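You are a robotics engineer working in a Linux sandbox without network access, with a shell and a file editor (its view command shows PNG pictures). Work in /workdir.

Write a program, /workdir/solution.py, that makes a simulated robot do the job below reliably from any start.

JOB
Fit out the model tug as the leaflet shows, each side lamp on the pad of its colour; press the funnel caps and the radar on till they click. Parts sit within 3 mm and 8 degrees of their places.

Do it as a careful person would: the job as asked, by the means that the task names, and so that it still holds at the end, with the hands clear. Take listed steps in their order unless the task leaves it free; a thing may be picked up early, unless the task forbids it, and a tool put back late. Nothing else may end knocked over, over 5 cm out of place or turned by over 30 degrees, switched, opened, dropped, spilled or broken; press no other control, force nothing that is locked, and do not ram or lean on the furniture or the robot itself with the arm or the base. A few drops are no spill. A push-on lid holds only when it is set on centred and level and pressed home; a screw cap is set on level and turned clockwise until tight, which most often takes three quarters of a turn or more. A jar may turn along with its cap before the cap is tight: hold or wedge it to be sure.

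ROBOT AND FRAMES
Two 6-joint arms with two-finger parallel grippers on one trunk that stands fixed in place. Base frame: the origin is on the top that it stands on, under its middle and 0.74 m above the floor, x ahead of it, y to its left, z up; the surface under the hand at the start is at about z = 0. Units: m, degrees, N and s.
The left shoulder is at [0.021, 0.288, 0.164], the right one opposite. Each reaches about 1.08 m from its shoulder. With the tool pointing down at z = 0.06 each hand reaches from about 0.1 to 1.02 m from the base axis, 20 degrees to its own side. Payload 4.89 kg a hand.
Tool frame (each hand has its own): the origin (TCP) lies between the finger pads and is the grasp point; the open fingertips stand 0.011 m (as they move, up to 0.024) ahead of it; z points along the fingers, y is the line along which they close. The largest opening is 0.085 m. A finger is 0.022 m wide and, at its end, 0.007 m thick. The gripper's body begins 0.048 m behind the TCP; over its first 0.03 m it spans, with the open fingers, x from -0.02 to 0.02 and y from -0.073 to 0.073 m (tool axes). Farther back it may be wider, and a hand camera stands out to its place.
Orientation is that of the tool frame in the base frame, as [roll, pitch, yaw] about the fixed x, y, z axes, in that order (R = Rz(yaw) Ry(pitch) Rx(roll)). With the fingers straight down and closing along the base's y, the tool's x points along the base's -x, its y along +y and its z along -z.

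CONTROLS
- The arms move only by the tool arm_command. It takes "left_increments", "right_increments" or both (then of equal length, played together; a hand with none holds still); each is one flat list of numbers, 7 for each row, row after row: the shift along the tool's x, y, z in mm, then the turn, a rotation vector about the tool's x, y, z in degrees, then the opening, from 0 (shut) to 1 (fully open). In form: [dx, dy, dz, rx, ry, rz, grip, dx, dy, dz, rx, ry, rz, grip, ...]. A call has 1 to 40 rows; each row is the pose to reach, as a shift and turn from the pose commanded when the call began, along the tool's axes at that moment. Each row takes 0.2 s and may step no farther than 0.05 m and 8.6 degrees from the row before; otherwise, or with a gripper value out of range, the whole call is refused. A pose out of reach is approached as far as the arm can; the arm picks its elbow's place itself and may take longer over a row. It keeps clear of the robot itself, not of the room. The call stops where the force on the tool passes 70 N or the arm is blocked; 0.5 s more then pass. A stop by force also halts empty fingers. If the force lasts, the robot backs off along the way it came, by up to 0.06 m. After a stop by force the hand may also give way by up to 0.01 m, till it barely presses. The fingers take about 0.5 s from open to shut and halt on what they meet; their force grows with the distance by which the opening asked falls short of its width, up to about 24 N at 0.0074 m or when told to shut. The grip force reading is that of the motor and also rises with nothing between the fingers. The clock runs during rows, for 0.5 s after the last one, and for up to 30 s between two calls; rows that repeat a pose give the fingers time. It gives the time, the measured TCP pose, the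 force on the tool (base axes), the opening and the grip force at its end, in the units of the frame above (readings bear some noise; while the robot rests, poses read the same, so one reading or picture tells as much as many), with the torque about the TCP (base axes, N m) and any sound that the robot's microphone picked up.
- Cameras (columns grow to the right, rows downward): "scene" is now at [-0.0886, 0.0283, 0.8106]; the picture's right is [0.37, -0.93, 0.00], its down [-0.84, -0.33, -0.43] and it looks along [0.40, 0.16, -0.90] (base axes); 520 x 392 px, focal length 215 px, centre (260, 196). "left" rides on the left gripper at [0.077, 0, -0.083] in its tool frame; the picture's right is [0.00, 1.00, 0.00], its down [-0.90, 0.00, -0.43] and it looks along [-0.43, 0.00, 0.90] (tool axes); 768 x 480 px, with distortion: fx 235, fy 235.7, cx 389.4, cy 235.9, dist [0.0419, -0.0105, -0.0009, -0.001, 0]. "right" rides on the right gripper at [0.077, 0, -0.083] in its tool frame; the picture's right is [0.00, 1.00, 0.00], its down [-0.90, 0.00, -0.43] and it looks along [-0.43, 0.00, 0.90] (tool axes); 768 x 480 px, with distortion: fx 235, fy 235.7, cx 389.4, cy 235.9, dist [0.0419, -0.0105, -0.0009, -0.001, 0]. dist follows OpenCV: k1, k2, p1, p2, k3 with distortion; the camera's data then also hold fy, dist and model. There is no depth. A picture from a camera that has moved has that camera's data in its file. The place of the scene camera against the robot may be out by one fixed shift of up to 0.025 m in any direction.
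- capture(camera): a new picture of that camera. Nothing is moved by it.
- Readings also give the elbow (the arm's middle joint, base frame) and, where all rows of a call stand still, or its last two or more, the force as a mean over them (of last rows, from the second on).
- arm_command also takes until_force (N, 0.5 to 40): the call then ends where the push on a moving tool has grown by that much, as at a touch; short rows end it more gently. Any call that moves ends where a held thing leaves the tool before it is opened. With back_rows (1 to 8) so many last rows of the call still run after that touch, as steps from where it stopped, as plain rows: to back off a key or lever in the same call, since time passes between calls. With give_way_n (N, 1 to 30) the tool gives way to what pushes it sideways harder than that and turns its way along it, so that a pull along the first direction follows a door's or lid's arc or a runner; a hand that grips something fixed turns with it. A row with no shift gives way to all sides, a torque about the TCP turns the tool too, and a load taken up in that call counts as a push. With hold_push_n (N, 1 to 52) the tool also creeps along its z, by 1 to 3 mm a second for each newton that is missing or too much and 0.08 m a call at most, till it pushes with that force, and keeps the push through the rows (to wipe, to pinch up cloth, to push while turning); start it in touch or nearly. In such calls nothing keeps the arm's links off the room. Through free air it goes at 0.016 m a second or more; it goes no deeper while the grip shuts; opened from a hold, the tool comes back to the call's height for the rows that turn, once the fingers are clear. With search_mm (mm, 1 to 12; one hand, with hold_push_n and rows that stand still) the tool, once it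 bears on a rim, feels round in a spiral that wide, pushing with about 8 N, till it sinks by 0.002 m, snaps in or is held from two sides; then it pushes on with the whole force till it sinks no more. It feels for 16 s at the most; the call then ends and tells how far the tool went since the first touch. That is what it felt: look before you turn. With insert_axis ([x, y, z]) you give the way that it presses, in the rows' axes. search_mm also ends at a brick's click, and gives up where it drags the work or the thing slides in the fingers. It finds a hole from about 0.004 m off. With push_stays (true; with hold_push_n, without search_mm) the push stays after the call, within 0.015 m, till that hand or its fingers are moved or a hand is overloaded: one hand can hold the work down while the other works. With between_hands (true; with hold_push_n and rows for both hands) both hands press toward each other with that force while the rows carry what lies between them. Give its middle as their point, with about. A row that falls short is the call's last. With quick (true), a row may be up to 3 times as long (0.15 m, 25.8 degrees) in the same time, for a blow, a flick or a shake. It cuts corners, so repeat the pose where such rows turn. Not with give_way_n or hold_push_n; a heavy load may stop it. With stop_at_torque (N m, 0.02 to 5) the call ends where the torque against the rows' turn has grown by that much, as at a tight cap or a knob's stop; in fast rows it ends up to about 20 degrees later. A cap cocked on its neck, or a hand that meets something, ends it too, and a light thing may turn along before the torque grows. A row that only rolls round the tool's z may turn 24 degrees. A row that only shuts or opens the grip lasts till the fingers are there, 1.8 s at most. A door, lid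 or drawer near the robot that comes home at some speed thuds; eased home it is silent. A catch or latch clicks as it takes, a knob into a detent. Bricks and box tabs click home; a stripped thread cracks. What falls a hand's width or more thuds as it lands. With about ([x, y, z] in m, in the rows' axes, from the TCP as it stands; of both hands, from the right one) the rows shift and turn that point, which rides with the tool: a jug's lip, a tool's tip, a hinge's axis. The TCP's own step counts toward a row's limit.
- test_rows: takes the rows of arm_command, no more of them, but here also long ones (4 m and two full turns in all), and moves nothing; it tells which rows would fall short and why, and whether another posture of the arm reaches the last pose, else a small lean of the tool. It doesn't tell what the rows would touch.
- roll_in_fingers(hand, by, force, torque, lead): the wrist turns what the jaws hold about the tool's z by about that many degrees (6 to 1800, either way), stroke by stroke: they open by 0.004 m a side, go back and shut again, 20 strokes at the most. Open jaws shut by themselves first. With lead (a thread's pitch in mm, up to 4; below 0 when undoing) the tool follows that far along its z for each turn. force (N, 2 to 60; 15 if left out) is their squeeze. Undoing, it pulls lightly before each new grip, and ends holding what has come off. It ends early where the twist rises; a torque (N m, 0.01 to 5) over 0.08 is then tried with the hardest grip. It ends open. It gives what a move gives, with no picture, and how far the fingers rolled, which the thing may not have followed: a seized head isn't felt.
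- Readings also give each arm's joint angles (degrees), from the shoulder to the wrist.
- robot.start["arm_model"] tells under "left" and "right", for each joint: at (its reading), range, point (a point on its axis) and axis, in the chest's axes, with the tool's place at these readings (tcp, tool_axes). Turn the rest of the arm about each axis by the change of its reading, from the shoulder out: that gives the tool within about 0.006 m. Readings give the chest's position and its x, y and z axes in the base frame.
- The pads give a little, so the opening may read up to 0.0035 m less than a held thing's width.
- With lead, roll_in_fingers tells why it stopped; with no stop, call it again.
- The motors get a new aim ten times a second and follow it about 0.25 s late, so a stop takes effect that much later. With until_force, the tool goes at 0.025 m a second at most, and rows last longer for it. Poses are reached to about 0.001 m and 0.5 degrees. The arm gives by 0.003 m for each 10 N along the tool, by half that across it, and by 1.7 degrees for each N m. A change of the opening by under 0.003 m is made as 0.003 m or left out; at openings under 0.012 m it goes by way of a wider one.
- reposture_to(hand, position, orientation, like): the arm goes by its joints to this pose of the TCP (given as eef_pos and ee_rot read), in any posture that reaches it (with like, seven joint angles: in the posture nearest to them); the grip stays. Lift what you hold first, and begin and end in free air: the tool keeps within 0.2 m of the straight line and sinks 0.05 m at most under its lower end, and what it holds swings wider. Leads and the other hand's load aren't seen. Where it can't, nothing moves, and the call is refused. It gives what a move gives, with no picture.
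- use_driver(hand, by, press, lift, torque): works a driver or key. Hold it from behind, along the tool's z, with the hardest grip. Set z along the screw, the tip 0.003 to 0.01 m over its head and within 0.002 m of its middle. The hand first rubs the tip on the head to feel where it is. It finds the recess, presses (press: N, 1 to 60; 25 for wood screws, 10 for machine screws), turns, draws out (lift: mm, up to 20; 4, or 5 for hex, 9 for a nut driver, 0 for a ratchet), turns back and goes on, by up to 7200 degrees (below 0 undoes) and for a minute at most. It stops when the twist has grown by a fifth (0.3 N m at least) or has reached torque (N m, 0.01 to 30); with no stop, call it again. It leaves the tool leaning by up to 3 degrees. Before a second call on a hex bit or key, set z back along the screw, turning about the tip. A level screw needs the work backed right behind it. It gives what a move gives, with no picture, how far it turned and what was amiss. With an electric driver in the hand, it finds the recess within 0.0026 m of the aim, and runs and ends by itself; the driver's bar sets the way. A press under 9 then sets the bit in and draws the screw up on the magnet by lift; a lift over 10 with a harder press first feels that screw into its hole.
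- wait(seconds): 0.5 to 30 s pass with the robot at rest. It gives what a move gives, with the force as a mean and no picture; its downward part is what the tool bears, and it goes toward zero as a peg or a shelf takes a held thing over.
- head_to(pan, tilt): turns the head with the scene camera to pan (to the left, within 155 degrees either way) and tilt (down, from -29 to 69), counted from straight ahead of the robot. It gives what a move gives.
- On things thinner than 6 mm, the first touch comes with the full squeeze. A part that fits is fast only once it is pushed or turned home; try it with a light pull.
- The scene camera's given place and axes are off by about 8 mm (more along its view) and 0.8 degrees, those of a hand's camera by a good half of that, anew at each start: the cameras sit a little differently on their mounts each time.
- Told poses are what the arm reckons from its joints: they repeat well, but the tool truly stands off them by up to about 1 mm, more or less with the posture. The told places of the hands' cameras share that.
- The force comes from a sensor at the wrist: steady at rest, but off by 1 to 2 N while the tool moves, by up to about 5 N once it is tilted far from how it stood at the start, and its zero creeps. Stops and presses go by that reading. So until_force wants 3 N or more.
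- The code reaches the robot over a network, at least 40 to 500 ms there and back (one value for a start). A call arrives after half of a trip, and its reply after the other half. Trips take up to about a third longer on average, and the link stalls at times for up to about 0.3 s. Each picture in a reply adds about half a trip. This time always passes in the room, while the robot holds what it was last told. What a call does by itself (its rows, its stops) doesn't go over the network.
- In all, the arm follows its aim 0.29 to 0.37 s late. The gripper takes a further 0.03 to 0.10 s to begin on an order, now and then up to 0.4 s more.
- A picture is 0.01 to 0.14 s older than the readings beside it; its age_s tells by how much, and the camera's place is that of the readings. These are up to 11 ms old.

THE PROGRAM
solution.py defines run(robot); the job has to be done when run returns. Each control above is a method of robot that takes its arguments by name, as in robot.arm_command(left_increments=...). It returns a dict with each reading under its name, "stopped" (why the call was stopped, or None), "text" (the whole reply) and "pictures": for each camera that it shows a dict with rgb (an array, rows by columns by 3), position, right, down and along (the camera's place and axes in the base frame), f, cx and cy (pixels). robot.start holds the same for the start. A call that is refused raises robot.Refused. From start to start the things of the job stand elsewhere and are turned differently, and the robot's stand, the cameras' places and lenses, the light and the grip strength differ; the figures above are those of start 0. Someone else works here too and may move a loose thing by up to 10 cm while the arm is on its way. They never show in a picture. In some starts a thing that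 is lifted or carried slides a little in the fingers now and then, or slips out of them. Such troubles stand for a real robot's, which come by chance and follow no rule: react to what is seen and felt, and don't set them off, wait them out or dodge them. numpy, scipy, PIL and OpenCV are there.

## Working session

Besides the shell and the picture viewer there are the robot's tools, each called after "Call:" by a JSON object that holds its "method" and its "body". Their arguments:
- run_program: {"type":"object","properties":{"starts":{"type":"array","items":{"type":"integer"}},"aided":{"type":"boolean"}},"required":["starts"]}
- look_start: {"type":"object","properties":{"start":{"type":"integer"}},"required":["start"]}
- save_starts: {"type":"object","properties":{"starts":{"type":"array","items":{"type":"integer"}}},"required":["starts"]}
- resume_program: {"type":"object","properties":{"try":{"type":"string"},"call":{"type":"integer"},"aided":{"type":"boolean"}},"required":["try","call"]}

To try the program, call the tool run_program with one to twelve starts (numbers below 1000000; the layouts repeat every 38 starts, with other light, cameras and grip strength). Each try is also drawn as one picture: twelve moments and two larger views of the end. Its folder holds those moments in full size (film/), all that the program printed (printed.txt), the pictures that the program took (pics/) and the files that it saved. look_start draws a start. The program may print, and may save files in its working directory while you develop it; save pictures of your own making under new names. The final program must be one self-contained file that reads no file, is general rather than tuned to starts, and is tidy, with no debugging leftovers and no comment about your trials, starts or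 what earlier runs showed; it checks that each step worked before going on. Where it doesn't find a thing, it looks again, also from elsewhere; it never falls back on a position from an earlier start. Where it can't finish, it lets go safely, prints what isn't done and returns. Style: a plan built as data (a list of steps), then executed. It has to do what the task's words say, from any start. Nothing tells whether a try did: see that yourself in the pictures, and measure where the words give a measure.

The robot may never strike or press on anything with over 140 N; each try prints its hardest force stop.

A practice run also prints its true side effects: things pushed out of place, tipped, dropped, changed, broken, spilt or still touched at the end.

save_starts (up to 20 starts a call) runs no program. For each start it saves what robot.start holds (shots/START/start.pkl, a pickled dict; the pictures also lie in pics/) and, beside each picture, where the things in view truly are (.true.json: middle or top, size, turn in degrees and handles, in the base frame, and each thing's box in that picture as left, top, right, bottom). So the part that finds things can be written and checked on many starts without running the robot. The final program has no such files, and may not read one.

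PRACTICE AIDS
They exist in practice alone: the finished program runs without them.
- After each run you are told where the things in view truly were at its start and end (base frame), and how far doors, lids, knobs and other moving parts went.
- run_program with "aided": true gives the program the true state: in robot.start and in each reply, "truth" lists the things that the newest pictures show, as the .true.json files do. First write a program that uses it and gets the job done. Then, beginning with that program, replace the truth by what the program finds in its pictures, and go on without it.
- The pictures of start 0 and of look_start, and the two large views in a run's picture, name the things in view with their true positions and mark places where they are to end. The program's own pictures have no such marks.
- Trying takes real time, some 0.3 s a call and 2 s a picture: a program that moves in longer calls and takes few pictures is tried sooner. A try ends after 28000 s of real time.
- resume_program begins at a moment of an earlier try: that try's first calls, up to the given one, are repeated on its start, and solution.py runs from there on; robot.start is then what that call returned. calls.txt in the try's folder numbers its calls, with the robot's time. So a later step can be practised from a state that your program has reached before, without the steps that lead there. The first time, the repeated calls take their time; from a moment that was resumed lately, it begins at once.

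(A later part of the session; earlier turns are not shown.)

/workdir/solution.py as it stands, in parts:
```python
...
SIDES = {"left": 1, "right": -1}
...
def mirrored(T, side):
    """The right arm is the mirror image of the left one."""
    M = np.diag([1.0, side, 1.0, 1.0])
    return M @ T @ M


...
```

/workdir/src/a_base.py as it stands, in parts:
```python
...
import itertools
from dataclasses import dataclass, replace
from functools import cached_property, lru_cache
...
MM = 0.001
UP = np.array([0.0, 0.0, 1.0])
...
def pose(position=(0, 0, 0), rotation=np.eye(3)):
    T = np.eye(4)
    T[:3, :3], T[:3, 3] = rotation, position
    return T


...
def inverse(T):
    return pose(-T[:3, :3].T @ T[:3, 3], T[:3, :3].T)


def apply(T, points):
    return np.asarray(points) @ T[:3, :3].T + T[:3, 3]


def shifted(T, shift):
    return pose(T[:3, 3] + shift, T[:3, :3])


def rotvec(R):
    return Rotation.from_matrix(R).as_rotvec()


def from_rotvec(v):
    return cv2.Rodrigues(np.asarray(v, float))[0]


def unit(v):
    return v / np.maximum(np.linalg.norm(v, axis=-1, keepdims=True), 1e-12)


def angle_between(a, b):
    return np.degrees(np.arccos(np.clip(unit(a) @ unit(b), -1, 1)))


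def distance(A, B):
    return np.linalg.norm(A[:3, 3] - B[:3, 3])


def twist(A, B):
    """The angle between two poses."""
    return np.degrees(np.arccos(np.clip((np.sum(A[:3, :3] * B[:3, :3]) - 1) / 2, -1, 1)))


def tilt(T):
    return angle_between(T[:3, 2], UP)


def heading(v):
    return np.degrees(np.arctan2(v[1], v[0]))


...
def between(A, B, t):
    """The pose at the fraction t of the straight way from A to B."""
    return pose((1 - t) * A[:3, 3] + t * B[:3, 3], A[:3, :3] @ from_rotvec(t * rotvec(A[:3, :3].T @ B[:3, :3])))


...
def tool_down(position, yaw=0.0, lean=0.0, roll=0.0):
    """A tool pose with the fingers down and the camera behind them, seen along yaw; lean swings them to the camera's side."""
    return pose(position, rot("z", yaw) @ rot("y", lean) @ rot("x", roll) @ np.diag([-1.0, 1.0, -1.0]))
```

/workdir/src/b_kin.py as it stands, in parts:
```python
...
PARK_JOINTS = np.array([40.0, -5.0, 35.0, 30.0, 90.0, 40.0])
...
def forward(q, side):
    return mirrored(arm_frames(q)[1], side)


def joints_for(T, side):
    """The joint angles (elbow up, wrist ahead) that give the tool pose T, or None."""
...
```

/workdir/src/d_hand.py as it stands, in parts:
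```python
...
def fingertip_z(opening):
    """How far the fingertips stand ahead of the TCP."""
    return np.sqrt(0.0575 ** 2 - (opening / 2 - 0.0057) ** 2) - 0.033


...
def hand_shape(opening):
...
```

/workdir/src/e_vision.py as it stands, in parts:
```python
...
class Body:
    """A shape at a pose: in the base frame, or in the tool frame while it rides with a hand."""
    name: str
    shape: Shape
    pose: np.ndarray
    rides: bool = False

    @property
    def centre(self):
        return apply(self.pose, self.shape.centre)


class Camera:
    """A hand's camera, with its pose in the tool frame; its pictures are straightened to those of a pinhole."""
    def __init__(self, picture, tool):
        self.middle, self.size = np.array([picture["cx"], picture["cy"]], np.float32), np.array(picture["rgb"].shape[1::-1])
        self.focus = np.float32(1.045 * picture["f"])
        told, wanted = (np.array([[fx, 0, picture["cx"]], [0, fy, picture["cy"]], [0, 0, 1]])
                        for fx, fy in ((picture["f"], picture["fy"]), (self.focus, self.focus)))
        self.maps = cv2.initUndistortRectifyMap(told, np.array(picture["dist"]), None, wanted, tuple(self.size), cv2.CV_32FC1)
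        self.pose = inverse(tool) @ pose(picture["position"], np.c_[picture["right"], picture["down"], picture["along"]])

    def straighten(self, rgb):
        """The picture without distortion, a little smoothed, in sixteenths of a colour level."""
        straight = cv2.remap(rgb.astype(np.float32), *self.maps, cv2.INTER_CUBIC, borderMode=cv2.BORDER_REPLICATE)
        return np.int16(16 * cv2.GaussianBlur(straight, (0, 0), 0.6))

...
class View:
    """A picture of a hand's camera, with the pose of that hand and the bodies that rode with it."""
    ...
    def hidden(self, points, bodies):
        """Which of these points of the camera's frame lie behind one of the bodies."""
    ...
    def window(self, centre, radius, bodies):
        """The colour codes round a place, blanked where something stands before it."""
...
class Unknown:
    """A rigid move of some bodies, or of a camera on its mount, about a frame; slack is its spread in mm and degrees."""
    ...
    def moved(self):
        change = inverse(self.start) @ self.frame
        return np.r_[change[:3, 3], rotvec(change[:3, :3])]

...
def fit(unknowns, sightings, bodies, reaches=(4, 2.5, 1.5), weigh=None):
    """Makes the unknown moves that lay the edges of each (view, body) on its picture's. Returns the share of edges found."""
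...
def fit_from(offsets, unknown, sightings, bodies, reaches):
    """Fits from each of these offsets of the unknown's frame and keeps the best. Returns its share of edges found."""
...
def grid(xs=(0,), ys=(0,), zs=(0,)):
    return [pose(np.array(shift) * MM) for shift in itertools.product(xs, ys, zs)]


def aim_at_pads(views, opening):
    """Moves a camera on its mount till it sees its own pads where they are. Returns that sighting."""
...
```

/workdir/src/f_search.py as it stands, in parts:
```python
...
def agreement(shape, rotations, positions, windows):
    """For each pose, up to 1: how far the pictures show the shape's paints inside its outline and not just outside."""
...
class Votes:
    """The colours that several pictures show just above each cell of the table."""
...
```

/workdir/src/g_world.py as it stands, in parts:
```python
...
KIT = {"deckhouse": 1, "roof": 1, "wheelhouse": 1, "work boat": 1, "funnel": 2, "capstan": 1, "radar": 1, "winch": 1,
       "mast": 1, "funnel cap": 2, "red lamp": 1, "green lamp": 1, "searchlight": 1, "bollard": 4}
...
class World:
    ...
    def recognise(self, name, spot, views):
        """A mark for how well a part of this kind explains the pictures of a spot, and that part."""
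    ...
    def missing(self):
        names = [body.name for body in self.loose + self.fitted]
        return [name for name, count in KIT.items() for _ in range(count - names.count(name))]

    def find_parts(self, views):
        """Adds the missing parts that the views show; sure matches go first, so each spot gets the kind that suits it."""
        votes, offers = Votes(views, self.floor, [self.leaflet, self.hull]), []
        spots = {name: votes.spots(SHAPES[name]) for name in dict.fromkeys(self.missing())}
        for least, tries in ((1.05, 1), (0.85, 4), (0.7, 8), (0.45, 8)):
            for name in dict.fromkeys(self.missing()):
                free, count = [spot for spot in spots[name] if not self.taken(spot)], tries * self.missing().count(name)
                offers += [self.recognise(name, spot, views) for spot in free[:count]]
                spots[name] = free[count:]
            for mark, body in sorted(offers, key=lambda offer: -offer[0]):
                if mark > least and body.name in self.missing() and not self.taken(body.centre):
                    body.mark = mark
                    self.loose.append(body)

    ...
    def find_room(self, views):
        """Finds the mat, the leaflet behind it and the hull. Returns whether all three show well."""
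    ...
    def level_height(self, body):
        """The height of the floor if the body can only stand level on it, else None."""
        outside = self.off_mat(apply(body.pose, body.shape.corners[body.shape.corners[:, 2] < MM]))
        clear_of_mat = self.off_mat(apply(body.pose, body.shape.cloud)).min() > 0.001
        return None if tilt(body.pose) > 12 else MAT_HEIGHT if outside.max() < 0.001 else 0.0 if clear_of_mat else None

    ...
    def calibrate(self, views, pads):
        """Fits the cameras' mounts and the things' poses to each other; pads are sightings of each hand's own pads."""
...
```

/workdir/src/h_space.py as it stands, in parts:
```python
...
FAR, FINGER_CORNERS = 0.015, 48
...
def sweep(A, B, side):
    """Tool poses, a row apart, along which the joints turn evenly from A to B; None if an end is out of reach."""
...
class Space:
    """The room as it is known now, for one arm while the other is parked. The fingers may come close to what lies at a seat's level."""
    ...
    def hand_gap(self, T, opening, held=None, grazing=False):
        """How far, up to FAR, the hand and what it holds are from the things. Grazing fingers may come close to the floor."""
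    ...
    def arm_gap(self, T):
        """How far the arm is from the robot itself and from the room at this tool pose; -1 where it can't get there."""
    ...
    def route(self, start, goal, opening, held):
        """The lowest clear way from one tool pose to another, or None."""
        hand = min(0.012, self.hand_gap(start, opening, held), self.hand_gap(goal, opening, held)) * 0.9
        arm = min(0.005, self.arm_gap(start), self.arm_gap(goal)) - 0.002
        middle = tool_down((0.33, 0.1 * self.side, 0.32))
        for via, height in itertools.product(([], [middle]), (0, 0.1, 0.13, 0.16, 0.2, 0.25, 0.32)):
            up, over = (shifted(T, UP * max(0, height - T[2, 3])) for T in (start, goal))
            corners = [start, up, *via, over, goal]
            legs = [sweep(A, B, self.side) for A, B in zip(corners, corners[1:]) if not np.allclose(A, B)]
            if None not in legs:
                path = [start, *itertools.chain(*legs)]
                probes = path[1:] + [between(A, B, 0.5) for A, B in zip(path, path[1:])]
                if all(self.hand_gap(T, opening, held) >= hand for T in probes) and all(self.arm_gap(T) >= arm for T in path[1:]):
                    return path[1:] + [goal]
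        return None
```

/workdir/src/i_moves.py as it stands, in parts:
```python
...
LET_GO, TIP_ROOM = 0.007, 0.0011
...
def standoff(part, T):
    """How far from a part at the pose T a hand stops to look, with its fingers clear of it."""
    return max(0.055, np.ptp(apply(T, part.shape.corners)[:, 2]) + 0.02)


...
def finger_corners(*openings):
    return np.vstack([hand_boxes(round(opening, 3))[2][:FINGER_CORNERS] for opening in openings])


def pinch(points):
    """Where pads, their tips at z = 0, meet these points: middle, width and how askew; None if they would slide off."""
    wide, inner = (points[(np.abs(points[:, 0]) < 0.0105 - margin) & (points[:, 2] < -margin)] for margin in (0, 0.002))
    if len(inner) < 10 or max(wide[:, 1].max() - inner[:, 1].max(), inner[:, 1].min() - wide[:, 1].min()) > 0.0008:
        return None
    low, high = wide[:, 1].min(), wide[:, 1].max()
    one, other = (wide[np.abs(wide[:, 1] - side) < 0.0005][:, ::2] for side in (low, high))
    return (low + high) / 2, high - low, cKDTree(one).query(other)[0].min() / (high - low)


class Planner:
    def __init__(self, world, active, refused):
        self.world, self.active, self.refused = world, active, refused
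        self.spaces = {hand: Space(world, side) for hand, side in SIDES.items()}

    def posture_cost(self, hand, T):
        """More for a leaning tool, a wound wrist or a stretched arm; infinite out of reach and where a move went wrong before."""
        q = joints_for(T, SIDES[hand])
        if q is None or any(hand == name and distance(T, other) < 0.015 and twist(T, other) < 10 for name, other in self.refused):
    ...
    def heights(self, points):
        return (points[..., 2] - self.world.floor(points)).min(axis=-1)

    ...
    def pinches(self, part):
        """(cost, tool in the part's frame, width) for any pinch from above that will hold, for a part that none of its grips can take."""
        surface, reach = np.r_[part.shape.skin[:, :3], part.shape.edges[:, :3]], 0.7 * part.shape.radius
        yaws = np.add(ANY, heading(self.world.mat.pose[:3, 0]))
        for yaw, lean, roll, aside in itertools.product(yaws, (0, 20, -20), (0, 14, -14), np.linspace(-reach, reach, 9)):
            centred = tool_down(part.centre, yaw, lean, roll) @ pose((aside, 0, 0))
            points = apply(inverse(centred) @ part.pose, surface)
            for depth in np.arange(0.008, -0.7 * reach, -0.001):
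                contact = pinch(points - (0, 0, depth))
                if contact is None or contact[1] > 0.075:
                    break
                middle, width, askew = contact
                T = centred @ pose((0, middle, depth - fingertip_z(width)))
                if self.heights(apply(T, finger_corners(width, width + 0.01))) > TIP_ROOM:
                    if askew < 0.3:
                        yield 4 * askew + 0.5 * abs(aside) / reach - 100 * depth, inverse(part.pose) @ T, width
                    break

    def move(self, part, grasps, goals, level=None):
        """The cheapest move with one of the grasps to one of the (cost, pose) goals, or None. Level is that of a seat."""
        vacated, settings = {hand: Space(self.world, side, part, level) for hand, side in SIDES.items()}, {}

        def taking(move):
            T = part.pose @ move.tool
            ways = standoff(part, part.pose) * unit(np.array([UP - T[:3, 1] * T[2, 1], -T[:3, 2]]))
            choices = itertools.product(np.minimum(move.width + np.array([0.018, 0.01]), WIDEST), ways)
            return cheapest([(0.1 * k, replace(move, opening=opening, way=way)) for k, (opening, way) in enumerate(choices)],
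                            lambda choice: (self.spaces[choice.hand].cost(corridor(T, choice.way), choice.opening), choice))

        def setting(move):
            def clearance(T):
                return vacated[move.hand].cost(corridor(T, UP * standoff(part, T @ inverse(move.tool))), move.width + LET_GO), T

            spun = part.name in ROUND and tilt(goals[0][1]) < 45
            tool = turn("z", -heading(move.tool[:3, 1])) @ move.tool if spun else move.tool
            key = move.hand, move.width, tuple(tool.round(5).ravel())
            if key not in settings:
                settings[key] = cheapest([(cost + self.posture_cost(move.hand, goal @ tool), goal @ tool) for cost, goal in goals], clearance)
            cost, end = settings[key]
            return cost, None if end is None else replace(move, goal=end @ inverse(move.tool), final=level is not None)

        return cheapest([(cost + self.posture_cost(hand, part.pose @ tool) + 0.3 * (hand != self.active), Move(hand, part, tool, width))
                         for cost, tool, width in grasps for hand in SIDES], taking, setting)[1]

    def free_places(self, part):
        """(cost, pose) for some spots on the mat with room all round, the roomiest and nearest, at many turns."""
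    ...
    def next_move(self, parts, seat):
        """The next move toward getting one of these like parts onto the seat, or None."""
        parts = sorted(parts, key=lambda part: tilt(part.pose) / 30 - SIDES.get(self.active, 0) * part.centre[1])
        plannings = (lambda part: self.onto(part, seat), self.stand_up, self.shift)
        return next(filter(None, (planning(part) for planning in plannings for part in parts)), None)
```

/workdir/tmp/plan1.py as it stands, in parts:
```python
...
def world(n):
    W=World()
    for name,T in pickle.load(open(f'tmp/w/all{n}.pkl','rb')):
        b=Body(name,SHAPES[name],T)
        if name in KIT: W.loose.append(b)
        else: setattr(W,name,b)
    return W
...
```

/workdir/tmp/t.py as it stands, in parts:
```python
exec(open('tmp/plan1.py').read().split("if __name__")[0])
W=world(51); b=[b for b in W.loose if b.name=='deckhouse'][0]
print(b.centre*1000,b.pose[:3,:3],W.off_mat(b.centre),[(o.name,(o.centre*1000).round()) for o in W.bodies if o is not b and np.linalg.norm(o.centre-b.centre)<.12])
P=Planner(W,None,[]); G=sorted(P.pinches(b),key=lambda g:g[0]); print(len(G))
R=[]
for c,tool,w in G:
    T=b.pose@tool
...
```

```bash
cd /workdir && export OMP_NUM_THREADS=1 && python3 - <<'E'
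s=open('/workdir/src/i_moves.py').read()
a=s.index('def pinch(points)'); b=s.index('class Planner')
s=s[:a]+'''def pinch(points):
    """Where pads, their tips at z = 0, meet these points: middle, width and how askew; None if they would slide off."""
    wide, inner = (points[(np.abs(points[:, 0]) < 0.0105 - margin) & (points[:, 2] < -margin)] for margin in (0, 0.002))
    if len(inner) < 10 or max(wide[:, 1].max() - inner[:, 1].max(), inner[:, 1].min() - wide[:, 1].min()) > 0.0008:
        return None
    low, high = wide[:, 1].min(), wide[:, 1].max()
    one, other = (wide[np.abs(wide[:, 1] - side) < 0.0005][:, ::2] for side in (low, high))
    return ((low + high) / 2, high - low, cKDTree(one).query(other)[0].min() / (high - low)) if 0.008 < high - low < 0.075 else None


'''+s[b:]
a=s.index('            points = apply(inverse(centred) @ part.pose, surface)'); b=s.index('    def move(self')
s=s[:a]+'''            points = apply(inverse(centred) @ part.pose, surface)
            points = points[np.abs(points[:, 0]) < 0.011]
            for depth in np.arange(0.008, points[:, 2].min(initial=0) + 0.003, -0.0012):
                if contact := pinch(points - (0, 0, depth)):
                    middle, width, askew = contact
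                    T = centred @ pose((0, middle, depth - fingertip_z(width)))
                    if askew < 0.3 and self.heights(apply(T, finger_corners(width, width + 0.01))) > TIP_ROOM:
                        yield 4 * askew + np.hypot(aside, middle) / reach - 100 * depth, inverse(part.pose) @ T, width
                        break

'''+s[b:]
s=s.replace("np.linspace(-reach, reach, 9)","np.linspace(-reach, reach, 7)")
open('/workdir/src/i_moves.py','w').write(s)
E
cat >> tmp/t.py <<'E'
W=world(55); S=Space(W,1); pk=forward(PARK_JOINTS,1); mid=tool_down((0.33, 0.1, 0.32))
print([round(1000*S.arm_gap(T)) for T in sweep(pk,mid,1)],[round(1000*S.hand_gap(T,.04)) for T in sweep(pk,mid,1)])
A=tool_down([.25,-.27,.13],-50)
print([round(1000*S.arm_gap(T)) for T in sweep(mid,A,1)],[round(1000*S.hand_gap(T,.04)) for T in sweep(mid,A,1)])
print(joints_for(mid,1),joints_for(A,1))
E
time python3 tmp/t.py
```

```text
[183.49 422.54  24.94] [[ 0.37 -0.92 -0.13]
 [ 0.93  0.38 -0.  ]
 [ 0.05 -0.12  0.99]] 0.01106270734609055 []
470
[(17, np.float32(5.1), 'left', 64, np.float64(2.74), 24), (13, np.float32(4.4), 'right', 45, np.float64(2.56), 14), (13, np.float32(4.4), 'right', 45, np.float64(2.56), 14), (12, np.float32(3.5), 'right', 23, np.float64(2.63), 24), (12, np.float32(3.5), 'right', 23, np.float64(2.63), 24), (12, np.float32(2.8), 'left', 35, np.float64(2.26), 24), (10, np.float32(5.2), 'right', 55, np.float64(2.03), 24), (10, np.float32(5.2), 'right', 55, np.float64(2.03), 24), (10, np.float32(3.8), 'right', 32, np.float64(2.13), 20), (10, np.float32(2.8), 'right', 26, np.float64(2.7), 24), (10, np.float32(2.8), 'right', 26, np.float64(2.7), 24), (9, np.float32(4.8), 'right', 65, np.float64(1.01), 14)]
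55 right [ 0.27 -0.43  0.09] [-32.67 -30.74 149.2  109.07  97.58 -43.75] 0.041084559577042365 0.09400000000000001 True [39, 43, 57, 77, 94]
55 left [ 0.25 -0.27  0.09] [ 63.47  36.17  80.58 116.74  90.    12.36] 0.0714716699549731 0.026507958577155773 False [72, 75, 86, 64, 16]
66 left [ 0.18 -0.36  0.08] [  66.16   49.69   57.34   98.68   71.76 -115.13] 0.006712426273058757 0.02668687024501177 False [7, 7, 7, 20, 41]
75 left [ 0.16 -0.25  0.08] [ 70.19  32.02  88.67 120.7   90.    70.18] 0.019582575644286844 0.025318878434323296 False [23, 26, 29, 33, 17]
75 left [ 0.16 -0.33  0.08] [  66.23   44.98   66.04  102.67   71.76 -115.12] 0.007895424810069274 0.025318878434323296 False [8, 10, 12, 24, 44]
[24, 21, 19, 16, 14, 12, 10, 8, 6, 4, 3, 1, 1] [15, 15, 15, 15, 15, 15, 15, 15, 15, 15, 15, 15, 15]
[11, 23, 37, 53, 70, 88, 94, 94, 94, 94, 94, 94, 94, 68, 68] [15, 15, 15, 15, 15, 15, 15, 15, 15, 15, 15, 15, 15, 15, 15]
[ 31.18 -12.92 105.29  92.38  90.    31.18] [ 63.81  34.12  77.41 111.53  90.    13.81]
real	0m12.418s
user	0m12.288s
sys	0m0.084s
```

```bash
cd /workdir && export OMP_NUM_THREADS=1 && sed -i 's/middle = tool_down((0.33, 0.1 \* self.side, 0.32))/middle = tool_down((0.38, 0.08 * self.side, 0.3))/' src/h_space.py && cat > src/k_hand.py <<'E'


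# ---------------------------------------------------------------- driving a hand

class Trouble(Exception):
    """Something went otherwise than planned."""


class Hand:
    def __init__(self, robot, name):
        self.robot, self.name, self.side = robot, name, SIDES[name]
        self.opening, self.held, self.clicked = WIDEST, None, False
        self.note(robot.start)
        self.camera = Camera(robot.start["pictures"][name], self.tool)

    def note(self, reply):
        position, angles, force, self.width = (reply[f"{self.name}_{key}"] for key in ("eef_pos", "ee_rot", "contact_force", "grip_width"))
        self.tool, self.force = pose(position, Rotation.from_euler("xyz", angles, degrees=True).as_matrix()), np.array(force)
        self.clicked |= "click" in reply["text"]

    def play(self, path, **options):
        """Moves through the tool poses, a row each. Returns whether a touch ended the move."""
        for first in range(0, len(path), 20):
            poses = path[first:first + 20]
            rows = [[*D[:3, 3] / MM, *np.degrees(rotvec(D[:3, :3])), self.opening / WIDEST] for D in inverse(self.tool) @ poses]
            try:
                reply = self.robot.arm_command(**{f"{self.name}_increments": np.ravel(rows).tolist()}, **options)
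            except self.robot.Refused as refusal:
                raise Trouble(f"a move was refused: {refusal}") from None
            self.note(reply)
            if reply["stopped"] and "as was asked" in reply["stopped"]:
                return True
            if reply["stopped"] or not options and (distance(self.tool, poses[-1]) > 0.006 or twist(self.tool, poses[-1]) > 4):
                raise Trouble(reply["stopped"] or "the arm fell short")
        return False

    def line(self, goal, step=0.03, **options):
        """Moves straight to a tool pose. Returns whether a touch ended the move."""
        count = int(max(distance(self.tool, goal) / step, twist(self.tool, goal) / 6)) + 1
        return self.play([between(self.tool, goal, (k + 1) / count) for k in range(count)] + [goal] * (not options), **options)

    def set_opening(self, opening):
        self.opening = min(opening, WIDEST)
        self.play([self.tool] * 2)

    def look(self):
        reply = self.robot.capture(camera=self.name)
        self.note(reply)
        riders = [Body("hand", hand_shape(round(self.width, 3)), np.eye(4), rides=True), *filter(None, [self.held])]
        return View(self.camera.straighten(reply["pictures"][self.name]["rgb"]), self.camera, self.tool, riders)
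E
cat > src/l_job.py <<'E'


# ---------------------------------------------------------------- doing the job

# Where the left hand's camera stands to survey the table, with the tool's yaw and lean; the right hand mirrors it.
SURVEY = [((0.17, 0.10, 0.27), 0, 10), ((0.28, 0.13, 0.25), 0, -5), ((0.41, 0.10, 0.26), 0, 15), ((0.41, 0.33, 0.26), 0, 10),
          ((0.30, 0.36, 0.26), 0, 25), ((0.33, 0.30, 0.26), -80, 10), ((0.30, 0.08, 0.25), -90, 10), ((0.34, 0.27, 0.25), 70, 10),
          ((0.24, 0.16, 0.25), 70, 5)]
# Where a hole is sought round its place, in mm.
NUDGES = [(0, 0), (0, 0), (1.3, 0), (-1.3, 0), (0, 1.3), (0, -1.3)]
MOVES_PER_STEP = 12


class Job:
    def __init__(self, robot):
        self.hands = {name: Hand(robot, name) for name in SIDES}
        self.world, self.hand, self.refused = World(), None, []

    # Moving about: one hand works while the other is parked.

    def travel(self, goal, opening=None):
        hand = self.hand
        hand.opening = hand.opening if opening is None else opening
        path = Space(self.world, hand.side).route(hand.tool, goal, max(hand.opening, hand.width), hand.held)
        if path is None:
            raise Trouble("there is no clear way")
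        hand.play(path)

    def use(self, name):
        """Parks the hand that is at work, unless it is the named one, which then takes over."""
        if self.hand and self.hand.name != name:
            self.travel(forward(PARK_JOINTS, self.hand.side), WIDEST)
        self.hand = self.hands.get(name)
        return self.hand

    # Looking.

    def prepare(self):
        """Parks both hands, surveys the table and calibrates the cameras on what they saw."""
        world, hands = self.world, [self.hands["right"], self.hands["left"]]
        for hand in hands:
            hand.line(shifted(hand.tool, UP * (0.45 - hand.tool[2, 3])))
        for hand in hands:
            hand.play(sweep(hand.tool, forward(PARK_JOINTS, hand.side), hand.side))
        overview = [hand.look() for hand in hands]
        if not world.find_room(overview):
            raise Trouble("the mat, the leaflet or the hull is not to be seen")
        views = self.survey()
        pads = [aim_at_pads([view for view in views if view.camera is hand.camera], hand.width) for hand in hands]
        world.find_room(overview + views[::2])
        world.calibrate(views, pads)
        world.find_parts(views)
        world.calibrate(views, pads)
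        dev.surveyed(self)  #dev

    def survey(self):
        views = []
        for name in sorted(SIDES, key=lambda name: self.hands[name] is not self.hand):
            hand = self.use(name)
            space = Space(self.world, hand.side)
            for position, yaw, lean in SURVEY:
                T = mirrored(tool_down(position, yaw, lean) @ pose(-hand.camera.pose[:3, 3]), hand.side)
                for T in (shifted(T, UP * lift) for lift in (0, 0.03, 0.06, 0.1)):
                    if space.hand_gap(T, WIDEST) >= FAR and space.arm_gap(T) > -0.005:
                        self.travel(T, WIDEST)
                        views.append(hand.look())
                        break
        return views

    def views_of(self, spot, count, subject=None):
        """Close pictures of a spot from differing directions."""
        spaces, views, offers = {name: Space(self.world, side) for name, side in SIDES.items()}, [], []
        others = [body for body in self.world.bodies if body is not subject]
        for hand, yaw, lean in itertools.product(self.hands.values(), ANY[::2], (-12, 5, 25)):
            for reach in (0.17, 0.2, 0.24, 0.3):
                T = tool_down(spot, yaw, lean) @ pose(-apply(hand.camera.pose, (0, 0, reach)))
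                view = View(None, hand.camera, T, [])
                if spaces[hand.name].arm_gap(T) > 0.005 and spaces[hand.name].hand_gap(T, WIDEST) >= FAR:
                    if not view.hidden(apply(inverse(view.pose), spot[None]), others)[0]:
                        offers.append((hand, view, 8 * reach))
                    break

        def cost(offer):
            hand, view, base = offer
            alike = sum(2 * np.exp(-angle_between(view.pose[:3, 2], other.pose[:3, 2]) / 25) for other in views)
            return base + alike + (twist(hand.tool, view.tool) / 300 if hand is self.hand else 0.8) + abs(joints_for(view.tool, hand.side)[5]) / 500

        while offers and len(views) < count:
            offers.sort(key=cost)
            hand, view, _ = offers.pop(0)
            self.use(hand.name)
            self.travel(view.tool, WIDEST)
            views.append(hand.look())
        return views

    def inspect(self, part):
        """Finds out anew, from close by, whether and how a part lies at its place."""
        world = self.world
        views = self.views_of(part.centre, 3, part)
        world.loose.remove(part)
        mark, found = world.recognise(part.name, part.centre, views)
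        dev.log("inspect", part.name, mark, found and dev.change(part.pose, found.pose), found and tilt(found.pose))  #dev
        if mark > 0.6:
            world.loose.append(found)
        else:
            world.find_parts(views, [part.name], 0.7)
        for body in world.loose:
            if body.name == part.name and not body.views:
                body.views, body.sure = views, True

    def search_table(self):
        """Finds all loose parts anew."""
        views = self.survey()
        self.world.loose = []
        self.world.track_hull(views, self.world.hull.centre)
        self.world.find_parts(views)
        dev.surveyed(self)  #dev

    # Handling.

    def pick(self, move):
        world, hand, part = self.world, self.use(move.hand), move.part
        self.travel(shifted(part.pose @ move.tool, move.way), move.opening)
        for _ in range(2):
            before, part.sure = part.pose, False
            if not world.confirm(part, hand.look()):
                raise Trouble(f"the {part.name} is not where it was")
            if distance(before @ move.tool, part.pose @ move.tool) < 0.0015 and twist(before, part.pose) < 3:
                break
            hand.line(shifted(part.pose @ move.tool, move.way))
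        grasp = part.pose @ move.tool
        self.retreat = shifted(grasp, move.way)
        if hand.line(shifted(grasp, 0.004 * unit(move.way)), 0.005, until_force=6) or hand.line(grasp, 0.002, until_force=6):
            raise Trouble(f"the fingers met something beside the {part.name}")
        dev.log("at grasp", dev.change(grasp, hand.tool), hand.force)  #dev
        hand.set_opening(0)
        dev.log("width", hand.width * 1000, move.width * 1000, hand.force)  #dev
        if not -0.005 < hand.width - move.width < 0.003:
            raise Trouble(f"the fingers did not close on the {part.name} as they should")
        world.loose.remove(part)
        error = inverse(hand.tool) @ grasp
        settled = pose(error[:3, 3] * (1, 0, 1), from_rotvec(rotvec(error[:3, :3]) * (0, 1, 0)))
        hand.held = Body(part.name, part.shape, settled @ inverse(move.tool), rides=True)
        world.track_held(hand.held, hand.look(), (1, 0.3, 0.3, 1, 2, 1))
        hand.line(shifted(hand.tool, move.way), 0.015)

    def let_go(self):
        """Opens the fingers just enough and lifts the hand away. Returns the part as it was left."""
        hand = self.hand
        part, hand.held = Body(hand.held.name, hand.held.shape, hand.tool @ hand.held.pose), None
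        hand.set_opening(hand.width + LET_GO)
        hand.line(shifted(hand.tool, UP * standoff(part, part.pose)), 0.012)
        return part

    def put_down(self, goal):
        hand, held = self.hand, self.hand.held
        rest = goal @ inverse(held.pose)
        self.travel(shifted(rest, UP * standoff(held, goal)))
        self.world.track_held(held, hand.look(), (1.5, 0.3, 1.5, 1, 4, 1))
        rest = goal @ inverse(held.pose)
        if not hand.line(shifted(rest, UP * 0.005), 0.005, until_force=4):
            hand.line(shifted(rest, -UP * 0.001), 0.001, until_force=3)
        part = self.let_go()
        part.sure = tilt(goal) < 45
        self.world.loose.append(part)

    def fit_on(self, step, place):
        """Sets the held part on its pegs; place is its pose there in the hull's frame."""
        world, hand, held = self.world, self.hand, self.hand.held

        def above(height, nudge=(0, 0)):
            return world.hull.pose @ place @ pose((*np.multiply(nudge, MM), height)) @ inverse(held.pose)

        def offset():
            return (inverse(world.hull.pose @ place) @ hand.tool @ held.pose)[:3, 3]

        def sight():
            view = hand.look()
            if not world.track_hull([view], apply(world.hull.pose, place[:3, 3])):
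                raise Trouble("the hull is not where it was")
            world.track_held(held, view, (1, 0.3, 1, 1, 3, 1))

        self.travel(above(standoff(held, place)))
        sight()
        hand.line(above(PEG_HEIGHT + 0.008), 0.012)
        for nudge in NUDGES:
            sight()
            for _ in range(3):
                hand.line(above(PEG_HEIGHT + 0.002, nudge))
                dev.log("lined up", offset() * 1000)  #dev
                if np.linalg.norm(offset()[:2] - np.multiply(nudge, MM)) < 0.0003:
                    break
            free = hand.force
            touched = hand.line(above(-0.002, nudge), 0.001, until_force=5)
            dev.log("lowered", touched, offset() * 1000, hand.force - free, hand.clicked)  #dev
            if offset()[2] < 0.005:
                break
            hand.line(above(PEG_HEIGHT + 0.004, nudge))
        else:
            raise Trouble(f"the {step.part} does not go onto its peg")
        hand.clicked = False if not step.click else hand.clicked
        if step.click and not hand.clicked or offset()[2] > 0.0012:
            hand.line(shifted(hand.tool, -UP * 0.012), 0.001, until_force=30 if step.click else 10)
            dev.log("pressed", offset() * 1000, hand.force - free, hand.clicked)  #dev
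        hand.clicked = False
        dev.seated(self, place, offset())  #dev
        part = self.let_go()
        part.pose = world.hull.pose @ place
        world.fitted.append(part)
        view = hand.look()
        world.track_hull([view], part.centre)
        dev.log("check", world.mark(part, [view]))  #dev

    def recover(self):
        """Brings the working hand clear of things, and what it holds back to the mat."""
        hand = self.hand
        if hand.held and hand.width < 0.005:
            hand.held = None
        if not hand.held and hand.opening == 0:
            hand.set_opening(hand.width + LET_GO)
        hand.line(shifted(hand.tool, UP * 0.06), 0.015)
        if hand.held:
            part = Body(hand.held.name, hand.held.shape, hand.tool @ hand.held.pose)
            self.put_down(Planner(self.world, hand.name, []).free_places(part)[0][1])

    def advance(self, step):
        """Makes the next move toward a step. Returns whether the step is done."""
        world = self.world
        parts = [part for part in world.loose if part.name == step.part]
        if not parts:
            self.search_table()
            return False
        move = Planner(world, self.hand and self.hand.name, self.refused).next_move(parts, world.hull.pose @ step.place)
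        dev.log("move", step, move and dev.describe(move))  #dev
        if move is None or not move.part.sure:
            self.inspect(move.part if move else parts[0])
            return False
        place = inverse(world.hull.pose) @ move.goal
        self.pick(move)
        if move.final:
            self.fit_on(step, place)
        else:
            self.put_down(move.goal)
        return move.final

    def carry_out(self, step):
        for _ in range(MOVES_PER_STEP):
            try:
                if self.advance(step):
                    return True
            except Trouble as trouble:
                print(f"{step.part}: {trouble}")
                self.recover()
        return False


def run(robot):
    robot = dev.wrap(robot)  #dev
    job = Job(robot)
    job.prepare()
    for number, step in enumerate(PLAN):
        dev.checkpoint(job, number)  #dev
        if not job.carry_out(step):
            print("Not done:", ", ".join(step.part for step in PLAN[number:]))
            break
    job.use(None)
    dev.finish(job)  #dev
E
python3 - <<'E'
s=open('/workdir/src/g_world.py').read()
s=s.replace('''    def find_parts(self, views):
        """Adds the missing parts that the views show; sure matches go first, so each spot gets the kind that suits it."""
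        votes, offers = Votes(views, self.floor, [self.leaflet, self.hull]), []
        spots = {name: votes.spots(SHAPES[name]) for name in dict.fromkeys(self.missing())}
        for least, tries in ((1.05, 1), (0.85, 4), (0.7, 8), (0.45, 8)):
            for name in dict.fromkeys(self.missing()):
''','''    def find_parts(self, views, names=KIT, lowest=0.45):
        """Adds the missing parts that the views show; sure matches go first, so each spot gets the kind that suits it."""
        votes, offers = Votes(views, self.floor, [self.leaflet, self.hull, *self.fitted]), []
        spots = {name: votes.spots(SHAPES[name]) for name in names if name in self.missing()}
        for least, tries in ((1.05, 1), (0.85, 4), (0.7, 8), (lowest, 8)):
            for name in (name for name in spots if name in self.missing()):
''')
s=s.replace('''                    body.mark = mark
''','''                    body.sure = mark > 0.7 and self.level_height(body) is not None
                    body.mark = mark  #dev
''')
s+='''
    def mark(self, body, views):
        """Up to 2: how well the body's edges and colours agree with the views."""
        edges = fit([Unknown([], body.pose, (1,) * 6)], [(view, body) for view in views], self.bodies, (1.5,))
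        others = [other for other in self.bodies if other is not body]
        windows = [(view, view.window(body.centre, 1.3 * body.shape.radius, others)) for view in views]
        return edges + agreement(body.shape, body.pose[None, :3, :3], body.pose[None, :3, 3], windows)[0]

    def confirm(self, part, view):
        """Refits a loose part to a new view. Returns whether it is still about where it was."""
        before, views = part.pose, [view] + part.views * (self.level_height(part) is None)
        fit_from(grid((0, -2, 2), (0, -2, 2)), self.unknown(part, (2, 2, 1, 3, 3, 5)), [(v, part) for v in views], self.bodies, (4, 2.5, 1.5))
        mark = self.mark(part, [view])
        dev.log("confirm", mark, dev.change(before, part.pose))  #dev
        return mark > 0.6

    def track_held(self, held, view, slack):
        """Refits a part in the fingers. Returns the share of its edges found."""
        before = held.pose  #dev
        unknown = Unknown([held], pose(held.centre), slack)
        share = fit([unknown], [(view, held)], [], (4, 2.5, 1.5))
        dev.log("held", share, unknown.moved[:3] * 1000, np.degrees(unknown.moved[3:]))  #dev
        dev.keep("held", view, [held], before)  #dev
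        return share

    def track_hull(self, views, focus):
        """Refits the hull with what is on it; edges near the focus count most. Returns whether it is still about where it was."""
        bodies = [self.hull, *self.fitted]
        unknown = Unknown(bodies, pose(focus, self.hull.pose[:3, :3]), (2, 2, 1, 0.5, 0.5, 1.5))
        share = fit([unknown], [(view, body) for view in views for body in bodies], self.bodies, (4, 2.5, 1.5),
                    lambda body, points: 0.2 + 1 / (1 + np.sum((apply(body.pose, points) - focus) ** 2, axis=1) / 0.04 ** 2))
        dev.log("hull", share, unknown.moved[:3] * 1000, np.degrees(unknown.moved[3:]))  #dev
        dev.keep("hull", views[0], bodies)  #dev
        return share > 0.1
'''
open('/workdir/src/g_world.py','w').write(s)
s=open('/workdir/src/e_vision.py').read()
s=s.replace('''    rides: bool = False

''','''    rides: bool = False
    sure: bool = False
    views: list = field(default_factory=list)

''',1)
s=s.replace('''"""A shape at a pose: in the base frame, or in the tool frame while it rides with a hand."""''','''"""A shape at a pose: in the base frame, or in the tool frame while it rides with a hand. One that isn't sure needs a close look."""''')
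open('/workdir/src/e_vision.py','w').write(s)
s=open('/workdir/src/a_base.py').read()
s=s.replace('import dataclass, replace','import dataclass, field, replace'); open('/workdir/src/a_base.py','w').write(s)
E
cat > src/zz_dev.py <<'E'


class Dev:
    """Recorder for practice runs."""
    def __init__(self): self.calls=[]; self.kept=[]; self.quiet=False; self.clock=0; self.truth=None; self.lines=None; self.states={}; self.replay=None; self.n=0
    def wrap(self, robot):
        import time
        dev=self; self.lines=open('log.txt' if not self.replay else '/workdir/tmp/replay.txt','w',buffering=1); self.time=time
        class R:
            start=robot.start; Refused=robot.Refused
            def __getattr__(s,name):
                def call(**kw):
                    dev.n+=1
                    try: r=getattr(robot,name)(**kw)
                    except robot.Refused as e:
                        dev.calls.append((name,kw,str(e))); raise
                    dev.clock=r.get('clock',dev.clock); dev.truth=r.get('truth') or dev.truth
                    dev.calls.append((name,kw,dev.light(r)))
                    if r.get('stopped') and 'asked' not in r['stopped'] or 'sound' in r['text'] or 'click' in r['text']: dev.log('REPLY',r['stopped'],[l for l in r['text'].split('\n') if not l.startswith(('left_','right_','chest','head','clock'))])
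                    return r
                return call
        self.truth=robot.start.get('truth'); self.calls.append(('start',{},self.light(robot.start)))
        return R()
    def light(self,r):
        r=dict(r)
        if r.get('pictures'): r['pictures']={k:{a:b for a,b in p.items() if a!='rgb'} for k,p in r['pictures'].items()}
        return r
    def log(self,*a):
        def f(v):
            if isinstance(v,(float,np.floating)): return f'{v:.2f}'
            if isinstance(v,np.ndarray): return '['+' '.join(f'{x:.1f}' for x in v.ravel())+']'
            return str(v)
        if self.lines: self.lines.write(f'{self.n} {self.clock:.0f}s '+' '.join(map(f,a))+'\n')
    def change(self,A,B):
        D=inverse(A)@B; return np.r_[D[:3,3]*1000,np.degrees(rotvec(D[:3,:3]))]
    def describe(self,m):
        T=m.part.pose@m.tool; G=m.goal@m.tool
        return f"{'final' if m.final else 'aside'} {m.hand} at {(m.part.centre*1000).round()} w{m.width*1000:.0f} tilt{tilt(m.part.pose):.0f} lean{180-tilt(T):.0f}>{180-tilt(G):.0f} sure={m.part.sure}"
    def keep(self,tag,view,bodies,before=None):
        self.kept.append((self.n,tag,view.tool,view.camera.pose,[(b.name,b.pose,b.rides) for b in bodies],before))
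    def surveyed(self,job):
        w=job.world; self.log('survey',self.time.process_time(),'missing',w.missing(),'hull',w.hull.centre*1000,heading(w.hull.pose[:3,0]),tilt(w.hull.pose),' '.join(f'{b.name}:{b.mark:.2f}' for b in w.loose if b.mark<.8))
    def seated(self,job,place,offset): pass
    def checkpoint(self,job,number):
        import pickle,resource
        w=job.world; self.log('STEP',number,PLAN[number].part if number<len(PLAN) else '','cpu',self.time.process_time(),'MB',resource.getrusage(0).ru_maxrss//1024)
        self.states[number]=dict(n=self.n,mat=w.mat.pose,leaflet=w.leaflet.pose,hull=w.hull.pose,loose=[(b.name,b.pose,b.sure) for b in w.loose],fitted=[(b.name,b.pose) for b in w.fitted],
            cams={n:h.camera.pose for n,h in job.hands.items()},hand=job.hand and job.hand.name,opening={n:h.opening for n,h in job.hands.items()})
        if not self.replay: pickle.dump((self.calls,self.kept,self.states),open('record.pkl','wb'))
    def finish(self,job): self.checkpoint(job,len(PLAN))


dev=Dev()
E
cat > build.py <<'E'
import glob,sys,os
files=sorted(glob.glob('/workdir/src/*.py'))
final=len(sys.argv)>1 and sys.argv[1]=='final'
text=''.join(open(f).read() for f in files if not (final and 'zz_dev' in f))
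if final: text=''.join(l for l in text.splitlines(True) if not l.rstrip().endswith('#dev'))
open('/workdir/solution.py','w').write(text); compile(text,'solution.py','exec'); print(len(text.splitlines()),'lines')
E
python3 build.py
```

```text
1657 lines
```

Call:
{"method": "run_program", "body": {"starts": [53,69]}}

```text
start 53: the program crashed; ended at 11 s after 5 calls; force stops 0; side effects: none; picture: runs/011_start53/film.png
truly, at the start (base frame, m): tug hull middle [0.199, 0.119, 0.046], turned -69.0 degrees; deckhouse middle [0.437, 0.383, 0.027], turned 1.0 degrees; wheelhouse middle [0.419, 0.207, 0.027], turned 68.0 degrees; funnel middle [0.161, -0.128, 0.011], turned 90.0 degrees; funnel middle [0.295, -0.279, 0.032], turned 88.0 degrees; wheelhouse roof middle [0.33, 0.349, 0.019], turned -90.0 degrees; mast middle [0.451, 0.103, 0.039], turned 97.0 degrees; searchlight middle [0.217, -0.226, 0.021], turned 176.0 degrees; red side lamp middle [0.47, -0.213, 0.018], turned -39.0 degrees; green side lamp middle [0.392, -0.121, 0.018], turned -2.0 degrees; towing winch middle [0.409, 0.473, 0.024], turned 30.0 degrees; work boat middle [0.409, 0.289, 0.017], turned 149.0 degrees; capstan middle [0.276, -0.11, 0.021], turned 12.0 degrees; bollard middle [0.407, 0.125, 0.018], turned 108.0 degrees; bollard middle [0.367, -0.052, 0.018], turned 161.0 degrees; bollard middle [0.362, -0.181, 0.018], turned -179.0 degrees
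truly, at the end (base frame, m): tug hull middle [0.199, 0.119, 0.046], turned -69.0 degrees; deckhouse middle [0.437, 0.383, 0.027], turned 1.0 degrees; wheelhouse middle [0.419, 0.207, 0.027], turned 68.0 degrees; funnel middle [0.161, -0.128, 0.011], turned 90.0 degrees; funnel middle [0.295, -0.279, 0.032], turned 88.0 degrees; wheelhouse roof middle [0.33, 0.349, 0.019], turned -90.0 degrees; mast middle [0.451, 0.103, 0.039], turned 97.0 degrees; searchlight middle [0.217, -0.226, 0.021], turned 176.0 degrees; red side lamp middle [0.47, -0.213, 0.018], turned -39.0 degrees; green side lamp middle [0.392, -0.121, 0.018], turned -2.0 degrees; towing winch middle [0.409, 0.473, 0.024], turned 30.0 degrees; work boat middle [0.409, 0.289, 0.017], turned 149.0 degrees; capstan middle [0.276, -0.11, 0.021], turned 12.0 degrees; bollard middle [0.407, 0.125, 0.018], turned 108.0 degrees; bollard middle [0.367, -0.052, 0.018], turned 161.0 degrees; bollard middle [0.362, -0.181, 0.018], turned -179.0 degrees
Traceback (most recent call last):
  File "solution.py", line 1597, in run
    job.prepare()
    ~~~~~~~~~~~^^
  File "solution.py", line 1382, in prepare
    overview = [hand.look() for hand in hands]
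                ~~~~~~~~~^^
  File "solution.py", line 1335, in look
    self.note(reply)
    ~~~~~~~~~^^^^^^^
  File "solution.py", line 1304, in note
    position, angles, force, self.width = (reply[f"{self.name}_{key}"] for key in ("eef_pos", "ee_rot", "contact_force", "grip_width"))
    ^^^^^^^^^^^^^^^^^^^^^^^^^^^^^^^^^^^
  File "solution.py", line 1304, in <genexpr>
    position, angles, force, self.width = (reply[f"{self.name}_{key}"] for key in ("eef_pos", "ee_rot", "contact_force", "grip_width"))
                                           ~~~~~^^^^^^^^^^^^^^^^^^^^^^
KeyError: 'right_eef_pos'

start 69: the program crashed; ended at 12 s after 5 calls; force stops 0; side effects: none; picture: runs/011_start69/film.png
truly, at the start (base frame, m): tug hull middle [0.227, 0.069, 0.044], turned 131.0 degrees; deckhouse middle [0.244, 0.311, 0.027], turned 9.0 degrees; wheelhouse middle [0.43, 0.46, 0.024], turned 106.0 degrees; funnel middle [0.103, -0.174, 0.024], turned 3.0 degrees; funnel middle [0.196, -0.273, 0.032], turned 151.0 degrees; wheelhouse roof middle [0.447, 0.338, 0.019], turned 69.0 degrees; mast middle [0.504, -0.21, 0.031], turned 23.0 degrees; searchlight middle [0.24, -0.27, 0.021], turned 84.0 degrees; red side lamp middle [0.409, -0.079, 0.018], turned -125.0 degrees; green side lamp middle [0.461, -0.239, 0.018], turned 47.0 degrees; towing winch middle [0.417, 0.213, 0.024], turned 32.0 degrees; bollard middle [0.431, -0.14, 0.018], turned 149.0 degrees; bollard middle [0.501, -0.3, 0.01], turned 156.0 degrees; bollard middle [0.446, -0.295, 0.018], turned -173.0 degrees; bollard middle [0.331, -0.126, 0.018], turned -176.0 degrees; funnel cap middle [0.415, -0.343, 0.013], turned 72.0 degrees
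truly, at the end (base frame, m): tug hull middle [0.227, 0.069, 0.044], turned 131.0 degrees; deckhouse middle [0.244, 0.311, 0.027], turned 9.0 degrees; wheelhouse middle [0.43, 0.46, 0.024], turned 106.0 degrees; funnel middle [0.103, -0.174, 0.024], turned 3.0 degrees; funnel middle [0.196, -0.273, 0.032], turned 151.0 degrees; wheelhouse roof middle [0.447, 0.338, 0.019], turned 69.0 degrees; mast middle [0.504, -0.21, 0.031], turned 23.0 degrees; searchlight middle [0.24, -0.27, 0.021], turned 84.0 degrees; red side lamp middle [0.409, -0.079, 0.018], turned -125.0 degrees; green side lamp middle [0.461, -0.239, 0.018], turned 47.0 degrees; towing winch middle [0.417, 0.213, 0.024], turned 32.0 degrees; work boat middle [0.225, 0.456, 0.013], turned -92.0 degrees; capstan middle [0.196, -0.33, 0.021], turned 172.0 degrees; bollard middle [0.431, -0.14, 0.018], turned 149.0 degrees; bollard middle [0.501, -0.3, 0.01], turned 156.0 degrees; bollard middle [0.446, -0.295, 0.018], turned -173.0 degrees
Traceback (most recent call last):
  File "solution.py", line 1597, in run
    job.prepare()
    ~~~~~~~~~~~^^
  File "solution.py", line 1382, in prepare
    overview = [hand.look() for hand in hands]
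                ~~~~~~~~~^^
  File "solution.py", line 1335, in look
    self.note(reply)
    ~~~~~~~~~^^^^^^^
  File "solution.py", line 1304, in note
    position, angles, force, self.width = (reply[f"{self.name}_{key}"] for key in ("eef_pos", "ee_rot", "contact_force", "grip_width"))
    ^^^^^^^^^^^^^^^^^^^^^^^^^^^^^^^^^^^
  File "solution.py", line 1304, in <genexpr>
    position, angles, force, self.width = (reply[f"{self.name}_{key}"] for key in ("eef_pos", "ee_rot", "contact_force", "grip_width"))
                                           ~~~~~^^^^^^^^^^^^^^^^^^^^^^
KeyError: 'right_eef_pos'
```

```bash
cd /workdir && python3 - <<'E'
s=open('/workdir/src/k_hand.py').read()
s=s.replace('''        reply = self.robot.capture(camera=self.name)
        self.note(reply)
''','''        picture = self.robot.capture(camera=self.name)["pictures"][self.name]
''').replace('reply["pictures"][self.name]["rgb"]','picture["rgb"]')
open('/workdir/src/k_hand.py','w').write(s)
E
python3 build.py
```

```text
1656 lines
```

Call:
{"method": "run_program", "body": {"starts": [53]}}

```text
start 53: the program ran to its end; ended at 479 s after 294 calls; force stops 0; side effects: none; picture: runs/012_start53/film.png
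truly, at the start (base frame, m): tug hull middle [0.199, 0.119, 0.046], turned -69.0 degrees; deckhouse middle [0.437, 0.383, 0.027], turned 1.0 degrees; wheelhouse middle [0.419, 0.207, 0.027], turned 68.0 degrees; funnel middle [0.161, -0.128, 0.011], turned 90.0 degrees; funnel middle [0.295, -0.279, 0.032], turned 88.0 degrees; wheelhouse roof middle [0.33, 0.349, 0.019], turned -90.0 degrees; mast middle [0.451, 0.103, 0.039], turned 97.0 degrees; searchlight middle [0.217, -0.226, 0.021], turned 176.0 degrees; red side lamp middle [0.47, -0.213, 0.018], turned -39.0 degrees; green side lamp middle [0.392, -0.121, 0.018], turned -2.0 degrees; towing winch middle [0.409, 0.473, 0.024], turned 30.0 degrees; work boat middle [0.409, 0.289, 0.017], turned 149.0 degrees; capstan middle [0.276, -0.11, 0.021], turned 12.0 degrees; bollard middle [0.407, 0.125, 0.018], turned 108.0 degrees; bollard middle [0.367, -0.052, 0.018], turned 161.0 degrees; bollard middle [0.362, -0.181, 0.018], turned -179.0 degrees
truly, at the end (base frame, m): tug hull middle [0.199, 0.119, 0.046], turned -69.0 degrees; deckhouse middle [0.437, 0.383, 0.027], turned 1.0 degrees; wheelhouse middle [0.419, 0.207, 0.027], turned 68.0 degrees; funnel middle [0.161, -0.128, 0.011], turned 90.0 degrees; funnel middle [0.295, -0.279, 0.032], turned 88.0 degrees; wheelhouse roof middle [0.33, 0.349, 0.019], turned -90.0 degrees; mast middle [0.451, 0.103, 0.039], turned 97.0 degrees; searchlight middle [0.217, -0.226, 0.021], turned 176.0 degrees; towing winch middle [0.409, 0.473, 0.024], turned 30.0 degrees; work boat middle [0.409, 0.289, 0.017], turned 149.0 degrees; capstan middle [0.276, -0.11, 0.021], turned 12.0 degrees; bollard middle [0.374, -0.034, 0.018], turned 69.0 degrees; bollard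 middle [0.259, 0.028, 0.09], turned 176.0 degrees; bollard middle [0.162, 0.264, 0.081], turned -102.0 degrees; bollard middle [0.121, 0.248, 0.077], turned -152.0 degrees; funnel cap middle [0.351, -0.282, 0.016], turned 71.0 degrees
room 0.14 0.34 0.29
room 0.23 0.42 0.26
bollard: there is no clear way
bollard: there is no clear way
bollard: there is no clear way
bollard: there is no clear way
bollard: there is no clear way
bollard: there is no clear way
bollard: there is no clear way
bollard: there is no clear way
bollard: there is no clear way
bollard: there is no clear way
bollard: there is no clear way
bollard: there is no clear way
Not done: bollard, capstan, work boat, winch, deckhouse, funnel, funnel, wheelhouse, funnel cap, funnel cap, roof, searchlight, green lamp, red lamp, mast, radar
```

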